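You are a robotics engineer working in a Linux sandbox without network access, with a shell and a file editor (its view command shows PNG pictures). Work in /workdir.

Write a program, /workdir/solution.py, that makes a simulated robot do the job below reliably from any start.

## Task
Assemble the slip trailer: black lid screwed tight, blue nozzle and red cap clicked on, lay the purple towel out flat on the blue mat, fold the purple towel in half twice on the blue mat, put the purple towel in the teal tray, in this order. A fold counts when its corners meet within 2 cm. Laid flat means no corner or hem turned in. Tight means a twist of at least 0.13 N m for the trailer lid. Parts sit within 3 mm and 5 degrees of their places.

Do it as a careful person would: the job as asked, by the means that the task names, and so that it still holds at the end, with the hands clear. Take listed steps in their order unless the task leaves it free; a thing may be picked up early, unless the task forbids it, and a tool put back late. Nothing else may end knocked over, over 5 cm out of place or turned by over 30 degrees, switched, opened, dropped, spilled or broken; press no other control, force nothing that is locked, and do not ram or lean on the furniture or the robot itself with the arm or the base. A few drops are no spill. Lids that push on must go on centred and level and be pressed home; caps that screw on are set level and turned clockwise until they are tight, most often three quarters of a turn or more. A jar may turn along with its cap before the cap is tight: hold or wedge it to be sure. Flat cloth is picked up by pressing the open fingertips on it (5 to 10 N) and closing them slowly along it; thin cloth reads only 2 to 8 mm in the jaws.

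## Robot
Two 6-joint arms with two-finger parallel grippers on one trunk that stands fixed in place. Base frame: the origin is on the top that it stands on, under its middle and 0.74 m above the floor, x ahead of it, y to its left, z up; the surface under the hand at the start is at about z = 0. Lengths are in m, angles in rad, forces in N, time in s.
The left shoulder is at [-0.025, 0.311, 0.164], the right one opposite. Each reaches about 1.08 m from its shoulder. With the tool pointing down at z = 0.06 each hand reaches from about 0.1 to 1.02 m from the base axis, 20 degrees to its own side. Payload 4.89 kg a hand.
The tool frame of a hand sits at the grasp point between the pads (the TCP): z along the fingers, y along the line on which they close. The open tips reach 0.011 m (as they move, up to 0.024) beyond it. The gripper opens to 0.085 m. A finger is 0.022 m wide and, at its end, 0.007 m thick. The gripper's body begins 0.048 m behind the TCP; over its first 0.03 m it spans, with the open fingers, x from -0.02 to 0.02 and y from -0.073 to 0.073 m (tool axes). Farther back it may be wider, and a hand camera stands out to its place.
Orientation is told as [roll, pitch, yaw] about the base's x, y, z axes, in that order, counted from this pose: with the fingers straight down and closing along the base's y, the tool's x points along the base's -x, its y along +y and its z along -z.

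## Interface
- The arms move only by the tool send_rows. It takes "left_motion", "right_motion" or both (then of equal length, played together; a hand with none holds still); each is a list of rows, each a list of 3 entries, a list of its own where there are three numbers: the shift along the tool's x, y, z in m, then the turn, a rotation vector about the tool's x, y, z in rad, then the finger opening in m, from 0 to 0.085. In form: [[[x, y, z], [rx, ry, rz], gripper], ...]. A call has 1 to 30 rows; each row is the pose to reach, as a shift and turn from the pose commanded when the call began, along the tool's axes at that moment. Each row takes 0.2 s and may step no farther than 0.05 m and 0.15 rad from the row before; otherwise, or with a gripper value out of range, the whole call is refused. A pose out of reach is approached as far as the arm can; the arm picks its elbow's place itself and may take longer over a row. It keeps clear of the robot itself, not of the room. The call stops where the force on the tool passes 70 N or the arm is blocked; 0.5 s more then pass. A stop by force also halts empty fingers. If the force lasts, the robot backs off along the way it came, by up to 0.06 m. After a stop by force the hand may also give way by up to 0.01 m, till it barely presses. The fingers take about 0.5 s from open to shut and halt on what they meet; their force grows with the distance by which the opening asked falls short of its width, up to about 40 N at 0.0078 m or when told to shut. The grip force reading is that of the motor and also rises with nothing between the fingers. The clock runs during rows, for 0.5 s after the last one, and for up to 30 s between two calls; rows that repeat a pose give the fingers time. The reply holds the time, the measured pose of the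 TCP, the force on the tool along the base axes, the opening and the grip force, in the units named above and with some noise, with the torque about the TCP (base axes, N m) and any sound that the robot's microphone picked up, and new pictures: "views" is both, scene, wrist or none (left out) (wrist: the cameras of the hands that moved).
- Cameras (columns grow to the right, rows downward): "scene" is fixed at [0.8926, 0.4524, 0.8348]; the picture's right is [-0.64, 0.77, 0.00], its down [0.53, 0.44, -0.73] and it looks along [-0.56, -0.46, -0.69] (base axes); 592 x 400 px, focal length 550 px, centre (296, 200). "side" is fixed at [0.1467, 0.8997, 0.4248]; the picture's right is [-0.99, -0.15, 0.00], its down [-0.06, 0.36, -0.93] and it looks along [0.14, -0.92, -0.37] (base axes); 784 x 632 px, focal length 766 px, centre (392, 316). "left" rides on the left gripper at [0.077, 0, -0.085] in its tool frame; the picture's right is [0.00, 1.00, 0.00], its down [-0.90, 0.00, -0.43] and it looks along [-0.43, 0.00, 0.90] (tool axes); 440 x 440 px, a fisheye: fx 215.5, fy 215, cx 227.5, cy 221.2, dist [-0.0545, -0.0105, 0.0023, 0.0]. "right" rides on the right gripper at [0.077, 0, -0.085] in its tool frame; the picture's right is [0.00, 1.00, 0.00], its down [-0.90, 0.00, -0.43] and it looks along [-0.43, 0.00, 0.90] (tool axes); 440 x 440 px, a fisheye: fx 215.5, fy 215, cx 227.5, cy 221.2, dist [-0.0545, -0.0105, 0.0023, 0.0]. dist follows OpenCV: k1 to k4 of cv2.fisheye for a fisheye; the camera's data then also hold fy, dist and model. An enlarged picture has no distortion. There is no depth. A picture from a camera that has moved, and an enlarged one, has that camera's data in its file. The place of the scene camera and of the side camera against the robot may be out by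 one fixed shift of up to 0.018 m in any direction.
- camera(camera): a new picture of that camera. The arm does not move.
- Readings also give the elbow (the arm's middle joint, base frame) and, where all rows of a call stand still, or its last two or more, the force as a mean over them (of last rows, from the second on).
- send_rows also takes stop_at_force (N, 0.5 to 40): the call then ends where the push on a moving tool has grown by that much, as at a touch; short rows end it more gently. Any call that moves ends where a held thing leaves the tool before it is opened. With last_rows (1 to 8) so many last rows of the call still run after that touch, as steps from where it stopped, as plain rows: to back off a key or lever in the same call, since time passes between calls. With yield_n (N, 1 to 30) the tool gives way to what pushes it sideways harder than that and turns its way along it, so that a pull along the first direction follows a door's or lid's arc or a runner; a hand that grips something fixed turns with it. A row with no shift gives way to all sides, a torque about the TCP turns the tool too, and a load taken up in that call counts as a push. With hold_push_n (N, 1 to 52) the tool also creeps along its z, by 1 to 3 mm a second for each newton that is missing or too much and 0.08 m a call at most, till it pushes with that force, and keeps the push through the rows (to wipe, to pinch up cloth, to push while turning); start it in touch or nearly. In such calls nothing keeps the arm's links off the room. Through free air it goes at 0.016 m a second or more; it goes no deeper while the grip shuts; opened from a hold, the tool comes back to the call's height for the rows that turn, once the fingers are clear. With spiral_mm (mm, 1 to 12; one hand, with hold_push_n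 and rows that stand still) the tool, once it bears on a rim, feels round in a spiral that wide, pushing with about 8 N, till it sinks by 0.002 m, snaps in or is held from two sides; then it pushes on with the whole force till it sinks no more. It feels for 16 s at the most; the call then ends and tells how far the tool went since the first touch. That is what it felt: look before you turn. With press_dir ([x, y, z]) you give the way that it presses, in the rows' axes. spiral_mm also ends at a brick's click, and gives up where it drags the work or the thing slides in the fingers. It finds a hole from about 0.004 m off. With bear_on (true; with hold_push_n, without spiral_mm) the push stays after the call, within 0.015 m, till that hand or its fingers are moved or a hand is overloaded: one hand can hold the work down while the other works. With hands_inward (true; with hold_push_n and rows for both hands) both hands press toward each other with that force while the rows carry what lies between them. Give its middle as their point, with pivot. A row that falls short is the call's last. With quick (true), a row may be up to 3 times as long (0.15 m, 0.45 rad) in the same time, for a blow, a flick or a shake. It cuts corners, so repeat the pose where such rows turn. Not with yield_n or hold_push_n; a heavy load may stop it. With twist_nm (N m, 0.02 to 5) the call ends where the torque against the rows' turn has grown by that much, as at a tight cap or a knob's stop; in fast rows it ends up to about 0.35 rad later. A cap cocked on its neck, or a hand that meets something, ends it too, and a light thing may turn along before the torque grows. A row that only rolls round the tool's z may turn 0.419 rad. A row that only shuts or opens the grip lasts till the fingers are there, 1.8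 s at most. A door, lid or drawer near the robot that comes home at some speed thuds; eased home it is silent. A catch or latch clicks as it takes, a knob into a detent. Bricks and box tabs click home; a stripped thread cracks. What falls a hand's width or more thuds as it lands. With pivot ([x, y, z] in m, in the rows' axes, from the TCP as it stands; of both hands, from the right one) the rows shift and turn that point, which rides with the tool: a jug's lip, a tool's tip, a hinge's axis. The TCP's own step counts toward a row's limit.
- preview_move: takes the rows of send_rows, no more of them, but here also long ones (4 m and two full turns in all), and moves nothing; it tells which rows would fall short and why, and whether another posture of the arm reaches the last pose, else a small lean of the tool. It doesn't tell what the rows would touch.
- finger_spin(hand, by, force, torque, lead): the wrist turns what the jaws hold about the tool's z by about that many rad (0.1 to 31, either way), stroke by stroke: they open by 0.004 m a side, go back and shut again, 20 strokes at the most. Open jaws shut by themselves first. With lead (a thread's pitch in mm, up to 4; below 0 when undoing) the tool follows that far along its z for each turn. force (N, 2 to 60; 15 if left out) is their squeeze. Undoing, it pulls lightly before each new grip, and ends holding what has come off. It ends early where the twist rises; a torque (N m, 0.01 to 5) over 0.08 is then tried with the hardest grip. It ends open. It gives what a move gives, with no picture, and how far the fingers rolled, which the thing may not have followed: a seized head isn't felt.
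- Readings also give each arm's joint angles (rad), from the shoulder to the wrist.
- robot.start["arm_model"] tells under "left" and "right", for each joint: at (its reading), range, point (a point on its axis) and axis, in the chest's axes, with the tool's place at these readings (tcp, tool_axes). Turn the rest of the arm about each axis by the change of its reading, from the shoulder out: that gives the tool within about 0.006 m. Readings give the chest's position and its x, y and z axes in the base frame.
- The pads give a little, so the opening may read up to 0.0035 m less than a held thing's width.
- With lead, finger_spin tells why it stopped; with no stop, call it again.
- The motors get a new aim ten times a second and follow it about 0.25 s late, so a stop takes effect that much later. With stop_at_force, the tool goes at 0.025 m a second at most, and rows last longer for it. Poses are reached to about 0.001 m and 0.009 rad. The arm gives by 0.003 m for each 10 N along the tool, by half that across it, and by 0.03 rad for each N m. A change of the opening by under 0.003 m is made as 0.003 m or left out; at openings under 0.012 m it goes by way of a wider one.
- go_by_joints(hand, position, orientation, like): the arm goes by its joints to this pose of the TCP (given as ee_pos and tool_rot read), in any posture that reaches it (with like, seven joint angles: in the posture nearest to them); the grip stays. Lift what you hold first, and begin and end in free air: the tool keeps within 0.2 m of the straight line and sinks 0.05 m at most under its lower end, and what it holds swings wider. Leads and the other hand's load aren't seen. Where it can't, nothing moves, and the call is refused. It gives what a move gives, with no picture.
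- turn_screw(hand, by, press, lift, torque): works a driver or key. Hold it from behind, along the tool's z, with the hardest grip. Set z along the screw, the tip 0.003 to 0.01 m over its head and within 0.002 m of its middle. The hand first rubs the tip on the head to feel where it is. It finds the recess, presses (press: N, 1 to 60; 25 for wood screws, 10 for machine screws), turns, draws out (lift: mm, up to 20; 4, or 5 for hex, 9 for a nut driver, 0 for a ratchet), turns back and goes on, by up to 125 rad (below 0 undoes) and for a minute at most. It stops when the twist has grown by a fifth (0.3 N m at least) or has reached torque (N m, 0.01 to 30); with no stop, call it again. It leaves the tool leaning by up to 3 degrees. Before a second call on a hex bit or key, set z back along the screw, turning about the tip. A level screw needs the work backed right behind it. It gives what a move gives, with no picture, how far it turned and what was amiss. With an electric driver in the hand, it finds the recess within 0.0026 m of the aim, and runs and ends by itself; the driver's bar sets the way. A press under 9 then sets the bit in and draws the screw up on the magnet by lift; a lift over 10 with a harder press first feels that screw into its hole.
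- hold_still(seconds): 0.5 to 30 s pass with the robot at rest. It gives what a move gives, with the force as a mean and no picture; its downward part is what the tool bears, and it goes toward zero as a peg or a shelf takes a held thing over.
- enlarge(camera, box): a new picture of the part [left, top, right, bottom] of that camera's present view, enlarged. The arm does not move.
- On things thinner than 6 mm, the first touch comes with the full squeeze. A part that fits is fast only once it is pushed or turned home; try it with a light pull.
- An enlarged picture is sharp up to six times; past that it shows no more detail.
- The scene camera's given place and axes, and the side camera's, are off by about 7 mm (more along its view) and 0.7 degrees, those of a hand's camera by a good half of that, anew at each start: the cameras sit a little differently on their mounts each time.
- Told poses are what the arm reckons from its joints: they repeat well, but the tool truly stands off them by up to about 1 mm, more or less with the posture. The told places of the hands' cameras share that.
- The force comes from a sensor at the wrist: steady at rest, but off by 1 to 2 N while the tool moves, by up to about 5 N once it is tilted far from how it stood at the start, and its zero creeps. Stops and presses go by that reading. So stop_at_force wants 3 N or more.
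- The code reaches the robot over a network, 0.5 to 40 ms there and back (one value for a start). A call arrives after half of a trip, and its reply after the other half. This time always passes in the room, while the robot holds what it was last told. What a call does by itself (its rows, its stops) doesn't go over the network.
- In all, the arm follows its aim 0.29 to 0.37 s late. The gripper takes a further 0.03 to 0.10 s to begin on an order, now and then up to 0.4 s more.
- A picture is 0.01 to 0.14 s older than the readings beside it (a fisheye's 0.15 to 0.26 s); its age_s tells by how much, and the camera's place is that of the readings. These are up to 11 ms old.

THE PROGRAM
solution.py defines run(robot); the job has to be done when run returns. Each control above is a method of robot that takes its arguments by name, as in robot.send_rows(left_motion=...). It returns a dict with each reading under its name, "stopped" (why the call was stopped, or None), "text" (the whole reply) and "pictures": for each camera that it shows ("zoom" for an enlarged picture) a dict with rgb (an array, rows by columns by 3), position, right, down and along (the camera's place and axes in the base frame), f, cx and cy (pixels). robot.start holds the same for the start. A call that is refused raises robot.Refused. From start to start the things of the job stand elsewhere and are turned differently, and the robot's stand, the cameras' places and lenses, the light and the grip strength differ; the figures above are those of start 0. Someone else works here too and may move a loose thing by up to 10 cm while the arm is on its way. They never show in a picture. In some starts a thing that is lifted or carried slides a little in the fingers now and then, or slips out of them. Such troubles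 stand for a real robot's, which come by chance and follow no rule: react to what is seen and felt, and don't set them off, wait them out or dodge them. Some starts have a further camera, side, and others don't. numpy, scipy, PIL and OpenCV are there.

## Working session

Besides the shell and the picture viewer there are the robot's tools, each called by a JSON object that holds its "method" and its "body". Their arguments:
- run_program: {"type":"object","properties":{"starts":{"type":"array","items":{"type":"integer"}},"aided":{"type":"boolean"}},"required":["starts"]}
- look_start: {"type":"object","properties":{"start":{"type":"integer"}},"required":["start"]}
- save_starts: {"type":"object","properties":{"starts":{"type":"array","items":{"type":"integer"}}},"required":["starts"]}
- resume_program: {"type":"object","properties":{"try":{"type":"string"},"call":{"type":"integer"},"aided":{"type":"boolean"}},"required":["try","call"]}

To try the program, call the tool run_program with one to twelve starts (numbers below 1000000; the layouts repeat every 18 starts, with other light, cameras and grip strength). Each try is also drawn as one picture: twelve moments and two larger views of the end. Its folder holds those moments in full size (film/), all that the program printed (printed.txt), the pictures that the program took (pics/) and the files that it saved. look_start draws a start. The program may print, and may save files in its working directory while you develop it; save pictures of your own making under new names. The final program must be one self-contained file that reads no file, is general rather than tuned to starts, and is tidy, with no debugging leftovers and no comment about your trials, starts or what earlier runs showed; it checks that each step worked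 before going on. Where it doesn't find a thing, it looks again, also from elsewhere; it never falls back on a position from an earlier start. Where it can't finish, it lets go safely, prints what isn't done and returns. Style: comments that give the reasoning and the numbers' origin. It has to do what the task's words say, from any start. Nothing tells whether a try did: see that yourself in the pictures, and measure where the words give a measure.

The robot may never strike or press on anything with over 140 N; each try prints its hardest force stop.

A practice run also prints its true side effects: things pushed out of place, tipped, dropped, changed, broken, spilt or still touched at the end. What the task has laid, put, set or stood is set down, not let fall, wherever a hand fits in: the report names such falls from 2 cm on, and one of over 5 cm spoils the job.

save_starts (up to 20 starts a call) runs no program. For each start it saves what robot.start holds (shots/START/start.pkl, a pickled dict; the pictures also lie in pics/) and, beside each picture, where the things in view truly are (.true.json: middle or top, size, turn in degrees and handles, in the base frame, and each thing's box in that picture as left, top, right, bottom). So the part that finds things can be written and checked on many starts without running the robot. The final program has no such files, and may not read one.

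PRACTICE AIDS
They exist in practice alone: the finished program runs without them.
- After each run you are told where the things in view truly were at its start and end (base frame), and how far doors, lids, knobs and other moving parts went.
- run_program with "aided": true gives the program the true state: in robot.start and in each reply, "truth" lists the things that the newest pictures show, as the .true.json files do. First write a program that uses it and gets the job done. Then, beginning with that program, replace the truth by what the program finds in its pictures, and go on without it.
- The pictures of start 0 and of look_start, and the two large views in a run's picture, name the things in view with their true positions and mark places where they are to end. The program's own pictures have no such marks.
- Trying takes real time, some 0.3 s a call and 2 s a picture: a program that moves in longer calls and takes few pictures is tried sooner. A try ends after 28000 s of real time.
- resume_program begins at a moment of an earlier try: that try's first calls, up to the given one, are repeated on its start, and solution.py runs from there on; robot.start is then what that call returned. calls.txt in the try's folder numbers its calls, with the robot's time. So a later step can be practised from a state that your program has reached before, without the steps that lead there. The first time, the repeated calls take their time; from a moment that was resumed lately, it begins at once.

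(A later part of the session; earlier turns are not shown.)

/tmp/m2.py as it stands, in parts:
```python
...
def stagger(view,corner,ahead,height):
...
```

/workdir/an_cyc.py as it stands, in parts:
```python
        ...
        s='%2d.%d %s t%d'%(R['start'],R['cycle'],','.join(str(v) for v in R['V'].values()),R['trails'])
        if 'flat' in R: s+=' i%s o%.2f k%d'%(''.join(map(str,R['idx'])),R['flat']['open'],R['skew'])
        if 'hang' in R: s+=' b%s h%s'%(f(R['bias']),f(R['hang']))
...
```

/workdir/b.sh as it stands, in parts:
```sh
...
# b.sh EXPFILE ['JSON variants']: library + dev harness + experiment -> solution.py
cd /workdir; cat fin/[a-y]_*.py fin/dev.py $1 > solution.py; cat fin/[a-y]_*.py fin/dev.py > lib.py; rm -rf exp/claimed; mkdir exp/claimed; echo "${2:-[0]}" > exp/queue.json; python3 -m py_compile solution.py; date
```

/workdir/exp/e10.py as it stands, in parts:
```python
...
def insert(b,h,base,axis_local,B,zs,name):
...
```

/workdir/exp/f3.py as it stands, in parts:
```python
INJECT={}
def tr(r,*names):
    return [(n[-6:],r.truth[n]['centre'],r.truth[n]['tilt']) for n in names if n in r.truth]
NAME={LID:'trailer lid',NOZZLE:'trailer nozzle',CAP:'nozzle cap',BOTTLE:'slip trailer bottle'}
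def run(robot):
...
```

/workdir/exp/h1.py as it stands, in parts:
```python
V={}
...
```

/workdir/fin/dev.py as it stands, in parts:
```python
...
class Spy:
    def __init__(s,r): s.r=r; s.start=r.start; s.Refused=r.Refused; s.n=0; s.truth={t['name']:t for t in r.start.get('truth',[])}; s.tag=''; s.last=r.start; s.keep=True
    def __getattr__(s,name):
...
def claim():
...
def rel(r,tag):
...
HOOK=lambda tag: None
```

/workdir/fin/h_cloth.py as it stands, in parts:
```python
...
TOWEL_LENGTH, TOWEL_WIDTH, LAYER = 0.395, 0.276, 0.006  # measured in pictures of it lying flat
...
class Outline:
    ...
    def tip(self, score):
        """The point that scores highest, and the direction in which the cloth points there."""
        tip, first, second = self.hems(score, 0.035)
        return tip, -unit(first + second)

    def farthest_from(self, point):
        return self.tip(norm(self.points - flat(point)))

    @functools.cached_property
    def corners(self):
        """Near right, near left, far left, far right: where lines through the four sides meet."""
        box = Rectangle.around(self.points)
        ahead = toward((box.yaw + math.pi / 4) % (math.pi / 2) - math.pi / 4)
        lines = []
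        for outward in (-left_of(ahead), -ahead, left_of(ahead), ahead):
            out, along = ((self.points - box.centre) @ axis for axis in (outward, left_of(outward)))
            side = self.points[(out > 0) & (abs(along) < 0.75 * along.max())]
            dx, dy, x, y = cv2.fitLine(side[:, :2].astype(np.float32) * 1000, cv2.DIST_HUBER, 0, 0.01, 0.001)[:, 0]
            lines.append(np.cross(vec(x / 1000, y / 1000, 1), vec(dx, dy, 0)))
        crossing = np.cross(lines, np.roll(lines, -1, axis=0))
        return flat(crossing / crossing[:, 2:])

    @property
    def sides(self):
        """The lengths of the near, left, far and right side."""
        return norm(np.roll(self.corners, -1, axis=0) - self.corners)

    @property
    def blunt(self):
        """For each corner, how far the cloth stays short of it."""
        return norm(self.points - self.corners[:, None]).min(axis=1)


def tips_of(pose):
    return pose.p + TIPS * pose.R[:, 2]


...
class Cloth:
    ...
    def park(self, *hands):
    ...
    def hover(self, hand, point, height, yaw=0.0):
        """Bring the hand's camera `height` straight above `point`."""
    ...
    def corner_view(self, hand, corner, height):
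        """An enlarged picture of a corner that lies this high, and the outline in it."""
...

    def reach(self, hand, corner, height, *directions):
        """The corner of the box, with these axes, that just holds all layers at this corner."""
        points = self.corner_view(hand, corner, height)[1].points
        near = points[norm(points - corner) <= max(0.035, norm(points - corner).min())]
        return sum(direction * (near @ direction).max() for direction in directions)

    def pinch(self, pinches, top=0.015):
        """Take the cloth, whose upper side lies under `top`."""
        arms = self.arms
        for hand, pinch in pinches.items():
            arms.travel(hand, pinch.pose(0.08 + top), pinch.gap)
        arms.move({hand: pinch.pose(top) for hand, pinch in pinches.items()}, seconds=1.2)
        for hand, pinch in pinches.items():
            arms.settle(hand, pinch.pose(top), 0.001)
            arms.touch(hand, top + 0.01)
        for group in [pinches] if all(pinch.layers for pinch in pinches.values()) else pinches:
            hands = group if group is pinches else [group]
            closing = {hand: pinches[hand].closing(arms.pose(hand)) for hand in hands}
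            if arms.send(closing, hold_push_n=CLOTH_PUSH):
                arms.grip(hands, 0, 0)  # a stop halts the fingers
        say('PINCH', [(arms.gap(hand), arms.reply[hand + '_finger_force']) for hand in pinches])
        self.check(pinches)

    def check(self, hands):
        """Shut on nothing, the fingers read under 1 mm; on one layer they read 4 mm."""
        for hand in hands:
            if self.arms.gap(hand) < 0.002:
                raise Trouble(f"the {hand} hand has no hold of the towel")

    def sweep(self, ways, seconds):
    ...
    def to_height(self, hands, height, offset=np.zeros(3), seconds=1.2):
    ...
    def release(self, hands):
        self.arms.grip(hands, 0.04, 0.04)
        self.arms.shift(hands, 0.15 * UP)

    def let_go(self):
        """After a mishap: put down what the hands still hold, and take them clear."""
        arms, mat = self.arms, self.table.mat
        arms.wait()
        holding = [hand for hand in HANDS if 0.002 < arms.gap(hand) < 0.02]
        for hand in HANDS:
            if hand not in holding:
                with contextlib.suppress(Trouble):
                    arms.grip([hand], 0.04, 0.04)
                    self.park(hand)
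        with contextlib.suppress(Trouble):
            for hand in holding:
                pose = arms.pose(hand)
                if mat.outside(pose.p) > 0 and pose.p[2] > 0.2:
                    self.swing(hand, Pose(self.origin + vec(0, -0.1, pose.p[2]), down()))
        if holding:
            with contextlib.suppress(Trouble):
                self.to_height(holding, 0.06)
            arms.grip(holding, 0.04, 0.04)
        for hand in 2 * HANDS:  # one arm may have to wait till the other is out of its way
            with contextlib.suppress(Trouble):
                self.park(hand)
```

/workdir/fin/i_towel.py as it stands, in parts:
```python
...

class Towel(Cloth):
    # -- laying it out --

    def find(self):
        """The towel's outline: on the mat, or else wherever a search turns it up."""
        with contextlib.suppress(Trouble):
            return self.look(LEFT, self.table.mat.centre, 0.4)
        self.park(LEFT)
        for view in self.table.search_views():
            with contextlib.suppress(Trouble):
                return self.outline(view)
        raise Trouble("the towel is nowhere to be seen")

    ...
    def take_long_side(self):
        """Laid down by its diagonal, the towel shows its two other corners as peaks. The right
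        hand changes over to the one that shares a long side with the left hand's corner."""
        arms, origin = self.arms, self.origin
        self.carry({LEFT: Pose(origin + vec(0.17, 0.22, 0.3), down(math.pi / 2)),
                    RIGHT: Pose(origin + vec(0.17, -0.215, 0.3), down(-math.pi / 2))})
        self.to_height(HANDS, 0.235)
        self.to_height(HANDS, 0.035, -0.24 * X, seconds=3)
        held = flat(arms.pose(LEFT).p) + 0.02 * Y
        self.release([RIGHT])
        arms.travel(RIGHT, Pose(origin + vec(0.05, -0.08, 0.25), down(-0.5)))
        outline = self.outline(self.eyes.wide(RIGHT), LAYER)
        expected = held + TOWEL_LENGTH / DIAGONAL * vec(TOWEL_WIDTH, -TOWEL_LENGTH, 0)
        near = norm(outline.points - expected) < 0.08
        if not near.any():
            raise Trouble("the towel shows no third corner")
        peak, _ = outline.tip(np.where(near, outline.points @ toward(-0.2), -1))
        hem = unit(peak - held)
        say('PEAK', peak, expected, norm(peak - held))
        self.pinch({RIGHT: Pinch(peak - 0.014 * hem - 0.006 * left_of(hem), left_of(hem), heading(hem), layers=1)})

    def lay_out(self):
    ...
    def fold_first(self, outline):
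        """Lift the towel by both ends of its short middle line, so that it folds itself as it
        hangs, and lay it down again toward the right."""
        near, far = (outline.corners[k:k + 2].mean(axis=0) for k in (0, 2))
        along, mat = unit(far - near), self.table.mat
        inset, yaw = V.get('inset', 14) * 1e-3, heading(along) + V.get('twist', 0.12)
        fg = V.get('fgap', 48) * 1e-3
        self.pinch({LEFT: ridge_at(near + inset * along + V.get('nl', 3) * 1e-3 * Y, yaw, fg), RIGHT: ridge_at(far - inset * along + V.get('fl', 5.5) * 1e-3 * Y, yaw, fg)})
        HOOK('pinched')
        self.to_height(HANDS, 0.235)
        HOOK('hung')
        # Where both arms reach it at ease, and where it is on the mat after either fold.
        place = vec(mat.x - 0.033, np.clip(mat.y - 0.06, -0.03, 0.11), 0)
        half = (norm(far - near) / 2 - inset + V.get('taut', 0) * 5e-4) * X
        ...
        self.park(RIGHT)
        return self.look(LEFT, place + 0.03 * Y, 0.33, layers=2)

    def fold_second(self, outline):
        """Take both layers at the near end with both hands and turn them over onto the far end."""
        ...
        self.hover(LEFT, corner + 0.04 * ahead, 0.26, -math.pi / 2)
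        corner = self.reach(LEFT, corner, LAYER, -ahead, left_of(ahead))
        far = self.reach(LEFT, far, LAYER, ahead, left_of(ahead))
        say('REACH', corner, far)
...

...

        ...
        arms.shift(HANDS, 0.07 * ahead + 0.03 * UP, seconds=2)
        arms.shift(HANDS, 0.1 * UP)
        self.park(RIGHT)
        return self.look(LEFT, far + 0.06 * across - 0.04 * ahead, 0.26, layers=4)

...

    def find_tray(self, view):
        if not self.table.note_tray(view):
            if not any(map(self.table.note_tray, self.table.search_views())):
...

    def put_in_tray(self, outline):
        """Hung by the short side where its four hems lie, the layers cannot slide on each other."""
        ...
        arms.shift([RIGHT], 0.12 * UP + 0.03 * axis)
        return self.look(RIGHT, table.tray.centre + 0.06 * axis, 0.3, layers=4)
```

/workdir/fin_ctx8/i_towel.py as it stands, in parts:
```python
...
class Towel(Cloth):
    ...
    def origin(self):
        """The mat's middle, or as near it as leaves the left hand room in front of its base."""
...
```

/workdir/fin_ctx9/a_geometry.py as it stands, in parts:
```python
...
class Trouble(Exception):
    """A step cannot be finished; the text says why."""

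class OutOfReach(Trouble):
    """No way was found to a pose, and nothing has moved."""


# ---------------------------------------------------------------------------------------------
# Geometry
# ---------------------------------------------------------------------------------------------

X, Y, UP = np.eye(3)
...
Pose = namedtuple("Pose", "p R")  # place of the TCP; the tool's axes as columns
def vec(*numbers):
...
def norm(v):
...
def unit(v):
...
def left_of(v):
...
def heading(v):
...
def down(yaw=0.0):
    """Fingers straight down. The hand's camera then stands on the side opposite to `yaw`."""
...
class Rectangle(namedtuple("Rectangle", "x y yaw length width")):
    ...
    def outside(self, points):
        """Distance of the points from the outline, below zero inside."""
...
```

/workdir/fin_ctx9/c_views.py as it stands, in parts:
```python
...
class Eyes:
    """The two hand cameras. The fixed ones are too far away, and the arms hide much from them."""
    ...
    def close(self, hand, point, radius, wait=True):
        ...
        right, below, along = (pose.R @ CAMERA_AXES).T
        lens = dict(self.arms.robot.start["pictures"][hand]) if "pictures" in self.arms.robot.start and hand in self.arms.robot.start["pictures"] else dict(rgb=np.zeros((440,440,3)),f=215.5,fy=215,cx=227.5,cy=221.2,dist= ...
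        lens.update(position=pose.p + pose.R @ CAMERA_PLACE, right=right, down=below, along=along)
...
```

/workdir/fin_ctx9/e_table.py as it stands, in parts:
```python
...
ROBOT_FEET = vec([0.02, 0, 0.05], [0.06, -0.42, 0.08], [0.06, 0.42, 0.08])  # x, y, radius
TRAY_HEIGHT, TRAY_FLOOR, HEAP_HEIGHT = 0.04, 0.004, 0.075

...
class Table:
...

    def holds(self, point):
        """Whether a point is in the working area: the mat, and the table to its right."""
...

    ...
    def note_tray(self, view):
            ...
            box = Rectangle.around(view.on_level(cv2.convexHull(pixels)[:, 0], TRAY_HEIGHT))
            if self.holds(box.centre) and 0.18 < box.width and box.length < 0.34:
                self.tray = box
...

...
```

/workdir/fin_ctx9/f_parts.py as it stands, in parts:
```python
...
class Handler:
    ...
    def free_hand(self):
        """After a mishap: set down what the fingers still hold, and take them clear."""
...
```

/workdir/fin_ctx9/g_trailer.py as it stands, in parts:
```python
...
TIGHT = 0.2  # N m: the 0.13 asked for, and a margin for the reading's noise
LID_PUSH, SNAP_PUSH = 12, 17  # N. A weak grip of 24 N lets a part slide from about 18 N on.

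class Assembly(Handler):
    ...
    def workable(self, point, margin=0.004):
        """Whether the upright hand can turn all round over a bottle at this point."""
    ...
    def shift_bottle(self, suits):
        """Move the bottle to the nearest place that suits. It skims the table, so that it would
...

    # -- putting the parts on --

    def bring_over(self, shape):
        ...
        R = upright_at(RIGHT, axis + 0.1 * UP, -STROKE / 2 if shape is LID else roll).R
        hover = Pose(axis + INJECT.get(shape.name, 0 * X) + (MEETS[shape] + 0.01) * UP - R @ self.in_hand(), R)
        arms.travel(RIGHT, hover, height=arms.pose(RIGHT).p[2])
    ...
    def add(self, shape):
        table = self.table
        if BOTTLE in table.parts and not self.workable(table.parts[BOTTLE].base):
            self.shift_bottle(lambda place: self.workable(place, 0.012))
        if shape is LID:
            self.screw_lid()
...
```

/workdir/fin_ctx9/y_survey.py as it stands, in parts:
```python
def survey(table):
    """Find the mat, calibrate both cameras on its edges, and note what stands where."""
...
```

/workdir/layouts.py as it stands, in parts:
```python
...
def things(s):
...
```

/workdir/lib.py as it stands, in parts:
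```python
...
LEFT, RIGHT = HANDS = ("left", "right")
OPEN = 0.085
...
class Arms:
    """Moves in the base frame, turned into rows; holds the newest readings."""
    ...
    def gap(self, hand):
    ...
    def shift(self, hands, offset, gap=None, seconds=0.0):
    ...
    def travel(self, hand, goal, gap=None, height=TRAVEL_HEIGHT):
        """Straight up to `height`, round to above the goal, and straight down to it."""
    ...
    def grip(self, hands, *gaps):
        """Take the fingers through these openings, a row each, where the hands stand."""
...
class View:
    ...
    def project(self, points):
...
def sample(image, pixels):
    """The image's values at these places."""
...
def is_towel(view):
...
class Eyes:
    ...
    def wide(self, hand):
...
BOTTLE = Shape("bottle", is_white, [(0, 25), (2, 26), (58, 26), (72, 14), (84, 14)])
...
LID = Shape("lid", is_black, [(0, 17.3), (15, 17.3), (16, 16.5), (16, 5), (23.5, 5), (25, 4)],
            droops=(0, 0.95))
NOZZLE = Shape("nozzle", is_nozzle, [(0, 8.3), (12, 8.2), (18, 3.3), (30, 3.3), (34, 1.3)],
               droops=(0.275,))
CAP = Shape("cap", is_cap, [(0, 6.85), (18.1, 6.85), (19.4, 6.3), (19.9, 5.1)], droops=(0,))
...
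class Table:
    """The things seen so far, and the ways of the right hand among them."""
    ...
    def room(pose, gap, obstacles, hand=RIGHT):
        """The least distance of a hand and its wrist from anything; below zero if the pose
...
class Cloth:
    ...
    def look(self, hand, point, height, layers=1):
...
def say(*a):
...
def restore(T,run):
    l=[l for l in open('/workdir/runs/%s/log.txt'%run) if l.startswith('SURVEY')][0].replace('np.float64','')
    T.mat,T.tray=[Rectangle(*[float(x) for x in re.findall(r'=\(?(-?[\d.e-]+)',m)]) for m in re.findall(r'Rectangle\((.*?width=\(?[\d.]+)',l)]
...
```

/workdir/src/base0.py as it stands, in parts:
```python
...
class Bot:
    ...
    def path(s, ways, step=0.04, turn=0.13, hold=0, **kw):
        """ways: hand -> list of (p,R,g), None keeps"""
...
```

```bash
cd /workdir && cp -r fin fin_ctx11 && python3 - <<'E'
import re
def sub(f,a,b,n=1):
    s=open(f).read(); assert s.count(a)>=1,(f,a); open(f,'w').write(s.replace(a,b) if n==0 else s.replace(a,b,n))
sub('fin/a_geometry.py','''class OutOfReach(Trouble):
    """No way was found to a pose, and nothing has moved."""
''','''class OutOfReach(Trouble):
    """No way was found to a pose, and nothing has moved."""


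class DeadEnd(Exception):
    """Any further move would do harm."""
''')
h='fin/h_cloth.py'
sub(h,'''    def check(self, hands):
        """Shut on nothing, the fingers read under 1 mm; on one layer they read 4 mm."""
        for hand in hands:
            if self.arms.gap(hand) < 0.002:
                raise Trouble(f"the {hand} hand has no hold of the towel")
''','''    def holds(self, hand):
        """Shut on nothing, the fingers read under 1 mm; on a doubled layer they read 4 mm."""
        return self.arms.gap(hand) > 0.002 and self.arms.reply[hand + "_finger_force"] > 1

    def check(self, hands):
        for hand in hands:
            if not self.holds(hand):
                raise Trouble(f"the {hand} hand has no hold of the towel")

    def check_free(self, hands):
        """Cloth can cling to an open pad. Then the fingers do not shut, high over the table."""
        arms = self.arms
        arms.grip(hands, 0)
        if any(map(self.holds, hands)):
            arms.grip(hands, OPEN)
            arms.shift(hands, 0.15 * UP)
            arms.grip(hands, 0)
        for hand in filter(self.holds, hands):
            self.to_height([hand], 0.08)
            arms.grip(HANDS, OPEN)
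            raise DeadEnd(f"the towel clings to the {hand} hand")
''')
sub(h,'''        self.arms.shift(hands, 0.15 * UP)

    def let_go''','''        self.arms.shift(hands, 0.15 * UP)
        self.check_free(hands)

    def let_go''')
sub(h,"holding = [hand for hand in HANDS if 0.002 < arms.gap(hand) < 0.02]","holding = list(filter(self.holds, HANDS))")
sub(h,'''            with contextlib.suppress(Trouble):
                self.to_height(holding, 0.06)
            arms.grip(holding, 0.04, 0.04)
''','''            with contextlib.suppress(Trouble):
                self.to_height(holding, 0.06)
            with contextlib.suppress(Trouble):
                self.release(holding)
''')
sub(h,'''    def pinch(self, pinches, top=0.015):''','''    def stagger(self, hand, corner, ahead, height):
        """How far the top layer's hem lies back from the foremost hem at the corner that is ahead
        and to the left. Seen from above, its rim is light and its shadow lies on the layer below."""
        self.hover(hand, corner - 0.008 * ahead, 0.2, heading(ahead) + (math.pi if hand == RIGHT else -math.pi / 2))
        view, outline = self.corner_view(hand, corner, height)
        corner = outline.extent(corner, ahead, left_of(ahead))
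        back, inward = np.meshgrid(np.arange(-0.01, 0.05, 0.0005), np.arange(0.008, 0.022, 0.0005))
        pixels = view.project(corner + height * UP - back[..., None] * ahead - inward[..., None] * left_of(ahead))
        hem = int(np.median(sample(is_towel(view), pixels).argmax(axis=1)))
        green = cv2.GaussianBlur(view.rgb[..., 1].astype(np.float32), (0, 0), 1.5)
        light = np.log(sample(green, pixels) + 10).mean(axis=0)[hem + 6:]
        rise = light[3:] - light[:-3]
        say('STAGGER', 0.0005 * (np.argmax(rise) + 7.5) + 0.0017, rise.max())
        # The rim is part of the layer: the corner lies 1.7 mm behind the step in brightness.
        return 0.0005 * (np.argmax(rise) + 7.5) + 0.0017 if rise.max() > 0.03 else 0.0

    def pinch(self, pinches, top=0.015):''')
sub(h,'''    def reach(self, hand, corner, height, *directions):
        """The corner of the box, with these axes, that just holds all layers at this corner."""
        points = self.corner_view(hand, corner, height)[1].points
        near = points[norm(points - corner) <= max(0.035, norm(points - corner).min())]
        return sum(direction * (near @ direction).max() for direction in directions)

''','')
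sub(h,'''    @functools.cached_property
    def corners(self):''','''    def extent(self, corner, *directions):
        """The corner of the box, with these axes, that just holds all layers at this corner."""
        distances = norm(self.points - corner)
        near = self.points[distances <= max(0.035, distances.min())]
        return sum(direction * (near @ direction).max() for direction in directions)

    @functools.cached_property
    def corners(self):''')
sub(h,'''        return norm(self.points - self.corners[:, None]).min(axis=1)
''','''        return norm(self.points - self.corners[:, None]).min(axis=1)

    def is_oblong(self, near, left):
        """Whether it has four good corners, and sides of these lengths give or take 16 mm."""
        return abs(self.sides - (near, left, near, left)).max() < 0.016 and self.blunt.max() < 0.02
''')
t='fin/i_towel.py'
sub(t,"corner = self.reach(LEFT, corner, LAYER, -ahead, left_of(ahead))","corner = self.corner_view(LEFT, corner, LAYER)[1].extent(corner, -ahead, left_of(ahead))")
sub(t,"far = self.reach(LEFT, far, LAYER, ahead, left_of(ahead))","far = self.corner_view(LEFT, far, LAYER)[1].extent(far, ahead, left_of(ahead))")
sub(t,"arms.travel(RIGHT, Pose(origin + vec(0.05, -0.08, 0.25), down(-0.5)))","arms.travel(RIGHT, Pose(origin + vec(0.05, -0.08, 0.25), down(-0.5)), 0.04)")
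sub(t,'''        arms.shift(HANDS, 0.1 * UP)
        self.park(RIGHT)''','''        arms.shift(HANDS, 0.1 * UP)
        self.check_free(HANDS)
        self.park(RIGHT)''')
sub(t,'''    def find_tray(self, view):
        if not self.table.note_tray(view):''','''    def find_tray(self):
        self.park(RIGHT)
        if not self.table.note_tray(self.eyes.wide(RIGHT)):''')
sub(t,'''        self.park(LEFT)
        spot = far''','''        self.park(LEFT)
        self.find_tray()
        spot = far''')
s=open(t).read().rstrip('\n')+'''

    # -- the checks --

    def check_first_fold(self, outline):
        """The bend takes 3 mm of the half length. The layers are offset along the left side."""
        if not outline.is_oblong(TOWEL_LENGTH / 2 - 0.003, TOWEL_WIDTH):
            raise Trouble("the corners of the first fold do not meet")

    def check_second_fold(self, outline, limit):
        _, near, far, _ = outline.corners
        if (not outline.is_oblong(TOWEL_LENGTH / 2 - 0.003, TOWEL_WIDTH / 2 + 0.002)
                or self.stagger(LEFT, far, unit(far - near), 4 * LAYER) > limit):
            raise Trouble("the corners of the second fold do not meet")

    def check_tray(self, outline, limit):
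        _, _, left, right = outline.corners
        if self.table.tray.outside(outline.points).max() > 0:
            raise Trouble("the towel does not lie within the tray")
        if (not outline.is_oblong(TOWEL_WIDTH / 2 + 0.006, TOWEL_LENGTH / 2)
                or self.stagger(RIGHT, right, unit(right - left), 4 * LAYER + TRAY_FLOOR) > limit):
            raise Trouble("the towel has not kept its folds in the tray")
'''
open(t,'w').write(s)
sub('fin/e_table.py',"if self.holds(box.centre) and 0.18 < box.width and box.length < 0.34:","if self.holds(box.centre) and norm(vec(box.length, box.width) - TRAY_SIZE) < 0.025:")
sub('fin/e_table.py',"TRAY_HEIGHT, TRAY_FLOOR, HEAP_HEIGHT = 0.04, 0.004, 0.075","TRAY_SIZE, TRAY_HEIGHT, TRAY_FLOOR, HEAP_HEIGHT = (0.29, 0.23), 0.04, 0.004, 0.075")
E
grep -h SURVEY runs/070_start*/log.txt runs/063_start*/log.txt | sed 's/np.float64//g' | grep -o "length=(\?[0-9.]*)\?, width=(\?[0-9.]*" | awk 'NR%2==0' | sed 's/\(\.[0-9][0-9][0-9]\)[0-9]*/\1/g' | tr '\n' ' '
```

```text
length=0.290, width=0.222 length=0.285, width=0.228 length=0.287, width=0.228 length=0.287, width=0.228 length=0.290, width=0.227 length=0.289, width=0.230 length=0.283, width=0.225 length=0.286, width=0.229 length=0.283, width=0.223 length=0.287, width=0.228 length=0.282, width=0.225 length=0.284, width=0.227 length=0.286, width=0.228 length=0.290, width=0.231 length=0.284, width=0.226 length=0.286, width=0.228 length=0.284, width=0.226 length=0.283, width=0.228 length=0.286, width=0.229 length=0.285, width=0.228 length=0.287, width=0.227 length=0.285, width=0.228 length=0.281, width=0.225 length=0.285, width=0.228 
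```

```bash
cd /workdir && python3 - <<'E'
def sub(f,a,b):
    s=open(f).read(); assert s.count(a)==1,(f,a,s.count(a)); open(f,'w').write(s.replace(a,b))
t='fin/i_towel.py'
sub(t,"        return self.look(LEFT, place + 0.03 * Y, 0.33, layers=2)","        return self.check_first_fold(self.look(LEFT, place + 0.03 * Y, 0.33, layers=2))")
sub(t,"        return self.look(LEFT, far + 0.06 * across - 0.04 * ahead, 0.26, layers=4)","        return self.check_second_fold(self.look(LEFT, far + 0.06 * across - 0.04 * ahead, 0.26, layers=4))")
sub(t,"        return self.look(RIGHT, table.tray.centre + 0.06 * axis, 0.3, layers=4)","        self.check_free([RIGHT])\n        self.check_tray(self.look(RIGHT, table.tray.centre + 0.06 * axis, 0.3, layers=4))\n        self.park(RIGHT)")
sub(t,'''first fold do not meet")
''','''first fold do not meet")
        return outline
''')
sub(t,'''second fold do not meet")
''','''second fold do not meet")
        return outline
''')
s=open(t).read().replace("outline, limit)","outline)").replace("> limit)","> V.get('limit', 22) * 1e-3)"); open(t,'w').write(s)
sub('fin/g_trailer.py',"axis + INJECT.get(shape.name, 0 * X) + ","axis + ")
sub('fin/g_trailer.py',"\n\nINJECT={}\n","")
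sub('fin/c_views.py','''lens = dict(self.arms.robot.start["pictures"][hand]) if "pictures" in self.arms.robot.start and hand in self.arms.robot.start["pictures"] else dict(rgb=np.zeros((440,440,3)),f=215.5,fy=215,cx=227.5,cy=221.2,dist=[-0.0545,-0.0105,0.0023,0],model='fisheye')''','''lens = dict(self.arms.robot.start["pictures"][hand])''')
sub('fin/dev.py',"s.start=r.start;","s.start=dict(r.start); s.start['pictures']={h:dict(rgb=np.zeros((440,440,3)),f=215.5,fy=215,cx=227.5,cy=221.2,dist=[-0.0545,-0.0105,0.0023,0],model='fisheye') for h in HANDS}|(r.start.get('pictures') or {});")
E
cat >> fin/y_survey.py <<'E'
def persist(step, recover, tries):
    """Do a step. After a mishap, get the hands clear and begin it anew; pass the last one on."""
    for tries_left in reversed(range(tries)):
        try:
            return step()
        except DeadEnd:
            raise
        except Exception as mishap:  # a refused call or a senseless picture counts as one too
            print(f"Mishap: {mishap}.")
            say('TROUBLE', mishap, '' if isinstance(mishap, Trouble) else traceback.format_exc()[-600:])
            with contextlib.suppress(Trouble):
                recover()
            if not tries_left:
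                raise


def run(robot):
    arms = Arms(robot)
    table = Table(arms, Eyes(arms))
    assembly, towel = Assembly(table), Towel(table)

    def put_towel_away():
        # The right hand works up to 0.215 m right of the towel's origin, and its body is 0.04 m thick.
        limit = min(table.mat.corner(0, -1)[1] - 0.02, towel.origin[1] - 0.275)
        assembly.keep_right_of(limit)
        towel.put_in_tray(towel.fold_second(towel.fold_first(towel.lay_out())))

    steps = [("find the things", lambda: survey(table), arms.wait, 3),
             ("screw the lid on", lambda: assembly.add(LID), assembly.free_hand, 6),
             ("click the nozzle on", lambda: assembly.add(NOZZLE), assembly.free_hand, 6),
             ("click the cap on", lambda: assembly.add(CAP), assembly.free_hand, 6),
             ("lay out the towel, fold it twice and put it in the tray", put_towel_away, towel.let_go, 8)]
    for done, (_, *step) in enumerate(steps):
        try:
            persist(*step)
        except Exception as reason:
            print(f"Not done ({reason}):", "; ".join(name for name, *_ in steps[done:]))
            return
    print("Done.")
E
python3 - <<'E'
f='/workdir/fin/g_trailer.py'; s=open(f).read()
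s=s.replace('''    # -- putting the parts on --
''','''    def keep_right_of(self, limit):
        """Move the trailer if it stands left of this y, where the towel needs the room."""
        if self.table.parts[BOTTLE].base[1] > limit:
            try:
                self.shift_bottle(lambda place: place[1] < limit - 0.012)
            except Trouble:
                self.free_hand()
                raise

    # -- putting the parts on --
''')
open(f,'w').write(s)
E
grep -n "BOTTLE: (0.074" fin/f_parts.py; python3 - <<'E'
import sys; sys.path.insert(0,'/workdir')
from layouts import things
for s in range(18):
    t=things(s); g=lambda n:(t[n].get('centre') or t[n]['top'])
    m=g('blue mat') if 'blue mat' in t else None; b=g('slip trailer bottle') if 'slip trailer bottle' in t else None
    if m and b: print(s,m[:2],b[:2],'off edge %.3f'%(m[1]-.275-b[1]),'limit margin %.3f'%(min(m[1]-.295,min(m[1],.145)-.275)-b[1]))
E
```

```text
7:GRIP = {BOTTLE: (0.074, 0.035), LID: (0.003, 0.035), NOZZLE: (0.005, 0.0166), CAP: (0.008, 0.0137)}
0 [0.42, 0.125] [0.543, -0.162] off edge 0.012 limit margin -0.008
1 [0.37, 0.125] [0.511, -0.189] off edge 0.039 limit margin 0.019
2 [0.42, 0.125] [0.579, -0.176] off edge 0.026 limit margin 0.006
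3 [0.42, 0.125] [0.501, -0.186] off edge 0.036 limit margin 0.016
4 [0.37, 0.075] [0.427, -0.225] off edge 0.025 limit margin 0.005
5 [0.37, 0.075] [0.235, -0.223] off edge 0.023 limit margin 0.003
6 [0.42, 0.025] [0.625, -0.283] off edge 0.033 limit margin 0.013
7 [0.42, 0.075] [0.562, -0.212] off edge 0.012 limit margin -0.008
8 [0.42, 0.175] [0.584, -0.116] off edge 0.016 limit margin -0.014
9 [0.42, 0.125] [0.577, -0.177] off edge 0.027 limit margin 0.007
10 [0.37, 0.025] [0.557, -0.267] off edge 0.017 limit margin -0.003
11 [0.42, 0.125] [0.305, -0.176] off edge 0.026 limit margin 0.006
12 [0.37, 0.075] [0.412, -0.202] off edge 0.002 limit margin -0.018
13 [0.37, 0.025] [0.547, -0.265] off edge 0.015 limit margin -0.005
14 [0.37, 0.075] [0.384, -0.231] off edge 0.031 limit margin 0.011
15 [0.37, 0.175] [0.119, -0.085] off edge -0.015 limit margin -0.045
16 [0.42, 0.125] [0.53, -0.169] off edge 0.019 limit margin -0.001
17 [0.42, 0.025] [0.583, -0.319] off edge 0.069 limit margin 0.049Traceback (most recent call last):
  File "<stdin>", line 17, in <module>
  File "<stdin>", line 2, in sub
AssertionError: ('fin/g_trailer.py', '\n\nINJECT={}\n', 0)
```

```bash
cd /workdir && tail -c 200 fin/g_trailer.py | cat -A | tail -5; python3 - <<'E'
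import re
def sub(f,a,b):
    s=open(f).read(); assert s.count(a)==1,(f,a,s.count(a)); open(f,'w').write(s.replace(a,b))
sub('fin/c_views.py','''lens = dict(self.arms.robot.start["pictures"][hand]) if "pictures" in self.arms.robot.start and hand in self.arms.robot.start["pictures"] else dict(rgb=np.zeros((440,440,3)),f=215.5,fy=215,cx=227.5,cy=221.2,dist=[-0.0545,-0.0105,0.0023,0],model='fisheye')''','''lens = dict(self.arms.robot.start["pictures"][hand])''')
sub('fin/dev.py',"s.start=r.start;","s.start=dict(r.start); s.start['pictures']={h:dict(rgb=np.zeros((440,440,3)),f=215.5,fy=215,cx=227.5,cy=221.2,dist=[-0.0545,-0.0105,0.0023,0],model='fisheye') for h in HANDS}|(r.start.get('pictures') or {});")
g='fin/g_trailer.py'; s=open(g).read()
s=s[:s.index('    def keep_right_of')]+'''    def make_room(self):
        """Move the bottle if it is cramped, or where the right hand will pass with the towel."""
        table = self.table

        def suits(place, margin):
            return place[1] < table.towel_origin[1] - TOWEL_ROOM - margin and self.workable(place, margin)

        if BOTTLE in table.parts and not suits(table.parts[BOTTLE].base, 0.004):
            self.shift_bottle(lambda place: suits(place, 0.012))

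'''+s[s.index('    # -- putting the parts on --'):]
open(g,'w').write(s)
sub(g,'''        if BOTTLE in table.parts and not self.workable(table.parts[BOTTLE].base):
            self.shift_bottle(lambda place: self.workable(place, 0.012))
''','''        self.make_room()
''')
sub(g,"LID_PUSH, SNAP_PUSH = 12, 17","TOWEL_ROOM = 0.266  # that hand goes 0.215 m right of the towel's origin; it and the cap are 0.047 m thick\nLID_PUSH, SNAP_PUSH = 12, 17")
sub('fin/h_cloth.py','''    @property
    def origin(self):
        """The mat's middle, or as near it as leaves the left hand room in front of its base."""
        return vec(max(self.table.mat.x, 0.4), min(self.table.mat.y, 0.145), 0)
''','''    @property
    def origin(self):
        return self.table.towel_origin
''')
sub('fin/e_table.py','''    def holds(self, point):''','''    @property
    def towel_origin(self):
        """The mat's middle, or as near it as leaves the left hand room in front of its base."""
        return vec(max(self.mat.x, 0.4), min(self.mat.y, 0.145), 0)

    def holds(self, point):''')
y='fin/y_survey.py'
sub(y,'''    def put_towel_away():
        # The right hand works up to 0.215 m right of the towel's origin, and its body is 0.04 m thick.
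        limit = min(table.mat.corner(0, -1)[1] - 0.02, towel.origin[1] - 0.275)
        assembly.keep_right_of(limit)
        towel.put_in_tray(towel.fold_second(towel.fold_first(towel.lay_out())))

''','')
sub(y,'''             ("lay out the towel, fold it twice and put it in the tray", put_towel_away, towel.let_go, 8)]''','''             ("make room for the towel", assembly.make_room, assembly.free_hand, 3),
             ("lay the towel out, fold it twice and put it in the tray", towel.put_away, towel.let_go, 8)]''')
sub('fin/i_towel.py','''class Towel(Cloth):
''','''class Towel(Cloth):
    def put_away(self):
        self.put_in_tray(self.fold_second(self.fold_first(self.lay_out())))

''')
E
grep -n INJECT fin/*.py; grep -n "limit" fin/i_towel.py
cat > mkfinal.py <<'E'
# builds the self-contained program from fin/ (strips the development calls)
import glob,re,ast,sys
src=''.join(open(f).read() for f in sorted(glob.glob('/workdir/fin/[a-y]_*.py')))
src=re.sub(r'(?m)^\s*(say|HOOK)\(.*\)\n','',src) if 0 else ''.join(l for l in src.splitlines(True) if not re.match(r'\s*(say|HOOK)\(',l))
src=re.sub(r"V\.get\('\w+', (-?[\d.]+)\) \* 1e-3",lambda m:'%g'%(float(m[1])/1000),src)
src=re.sub(r"V\.get\('\w+', (-?[\d.]+)\)",r'\1',src)
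ast.parse(src); open(sys.argv[1] if len(sys.argv)>1 else '/workdir/solution.py','w').write(src.rstrip('\n')+'\n')
print(len(src.splitlines()),'lines',[w for w in('say(','V.get','HOOK','INJECT','traceback') if w in src])
E
cat > exp/full.py <<'E'
# the final run() under observation; plan: {"vary":{...},"towel":1 (skip the assembly)}
V={}
import random
_run=run
def ol(o): return dict(c=o.corners[:,:2].round(4).tolist(),sides=o.sides.round(4).tolist(),blunt=o.blunt.round(4).tolist(),area=round(o.area,4))
def run(robot):
    r=Spy(robot); plan=claim(); rng=random.Random(os.getpid()*7919+time.time()); out=open('res.txt','w'); R={}; G=globals(); cyc=[0]
    def note(W,tag,o):
        if 'purple towel' in r.truth:
            C,t=rel(r,tag); R[tag]=dict(C=C.tolist(),open=t['lies_open'],top=t['top_z'],n=r.n,t=W.arms.reply['time'],o=ol(o))
        else: R[tag+'_o']=ol(o)
    def wrap(cls,name,f):
        old=getattr(cls,name); setattr(cls,name,lambda s,*a,**k:f(old,s,*a,**k))
    def checked(tag):
        def f(old,W,o):
            note(W,tag,o)
            if tag=='tray': R['yaw']=W.table.tray.yaw-math.pi/2
            res=old(W,o); r.tag=dict(f1='f2',f2='tray',tray='end')[tag]; return res
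        return f
    wrap(Towel,'check_first_fold',checked('f1')); wrap(Towel,'check_second_fold',checked('f2')); wrap(Towel,'check_tray',checked('tray'))
    def flat_(old,W): o=old(W); note(W,'flat',o); r.tag='f1'; return o
    wrap(Towel,'lay_out',flat_)
    def stag(old,W,*a): s=old(W,*a); R['st_'+r.tag]=round(1e3*s,1); return s
    wrap(Towel,'stagger',stag)
    def away(old,W):
        R.clear(); V.clear(); V.update({k:rng.choice(v) for k,v in plan.get('vary',{}).items()}); V.update(plan.get('set',{})); R.update(cycle=cyc[0],V={k:V[k] for k in plan.get('vary',{})},n0=r.n,t0=W.arms.reply['time']); say('CYCLE',cyc[0],V); cyc[0]+=1; r.tag='flat'
        try:
            old(W)
            if cyc[0]<plan.get('n',1): raise Trouble('again')
        except Exception as t: R['err']='%s@%d %s'%(r.tag,r.n,t); raise
        finally: print(json.dumps(R),file=out,flush=True)
    wrap(Towel,'put_away',away)
    def add(old,A,shape):
        r.tag=shape.name
        if plan.get('towel'): A.table.trailer_top=0.124; return
        old(A,shape); say('ADDED',shape.name,r.n,A.arms.reply['time'])
    wrap(Assembly,'add',add)
    if plan.get('towel'): Assembly.make_room=lambda s:None
    sv=survey
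    def surv(T): sv(T); say('SURVEY',T.mat,T.tray,{s.name:p.centre for s,p in T.parts.items()},T.eyes.mount)
    G['survey']=surv
    if plan.get('tries'):
        ps=persist; G['persist']=lambda a,b,n:ps(a,b,min(n,plan['tries']) if n==8 else n)
    _run(r)
E
sed -i "s/if 'flat' in R: s+=/if R.get('st_f2') is not None: s+=' st%s,%s'%(R['st_f2'],R.get('st_tray'))\n        if 'flat' in R: s+=/" an_cyc.py; python3 mkfinal.py /tmp/final.py; python3 -m pyflakes /tmp/final.py 2>&1 | head
./b.sh exp/full.py '[{"towel":1,"tries":1,"vary":{"ctwist":[-0.15,-0.25,-0.35]}}]'
```

```text
        self.withdraw()$
        if shape is not LID and not self.sits(shape, axis):$
            raise Trouble(f"the {shape.name} did not stay on")$
$
$
270:                or self.stagger(LEFT, far, unit(far - near), 4 * LAYER) > V.get('limit', 22) * 1e-3):
279:                or self.stagger(RIGHT, right, unit(right - left), 4 * LAYER + TRAY_FLOOR) > V.get('limit', 22) * 1e-3):
1964 lines []
python3.13: No module named pyflakes
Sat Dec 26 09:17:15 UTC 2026
```

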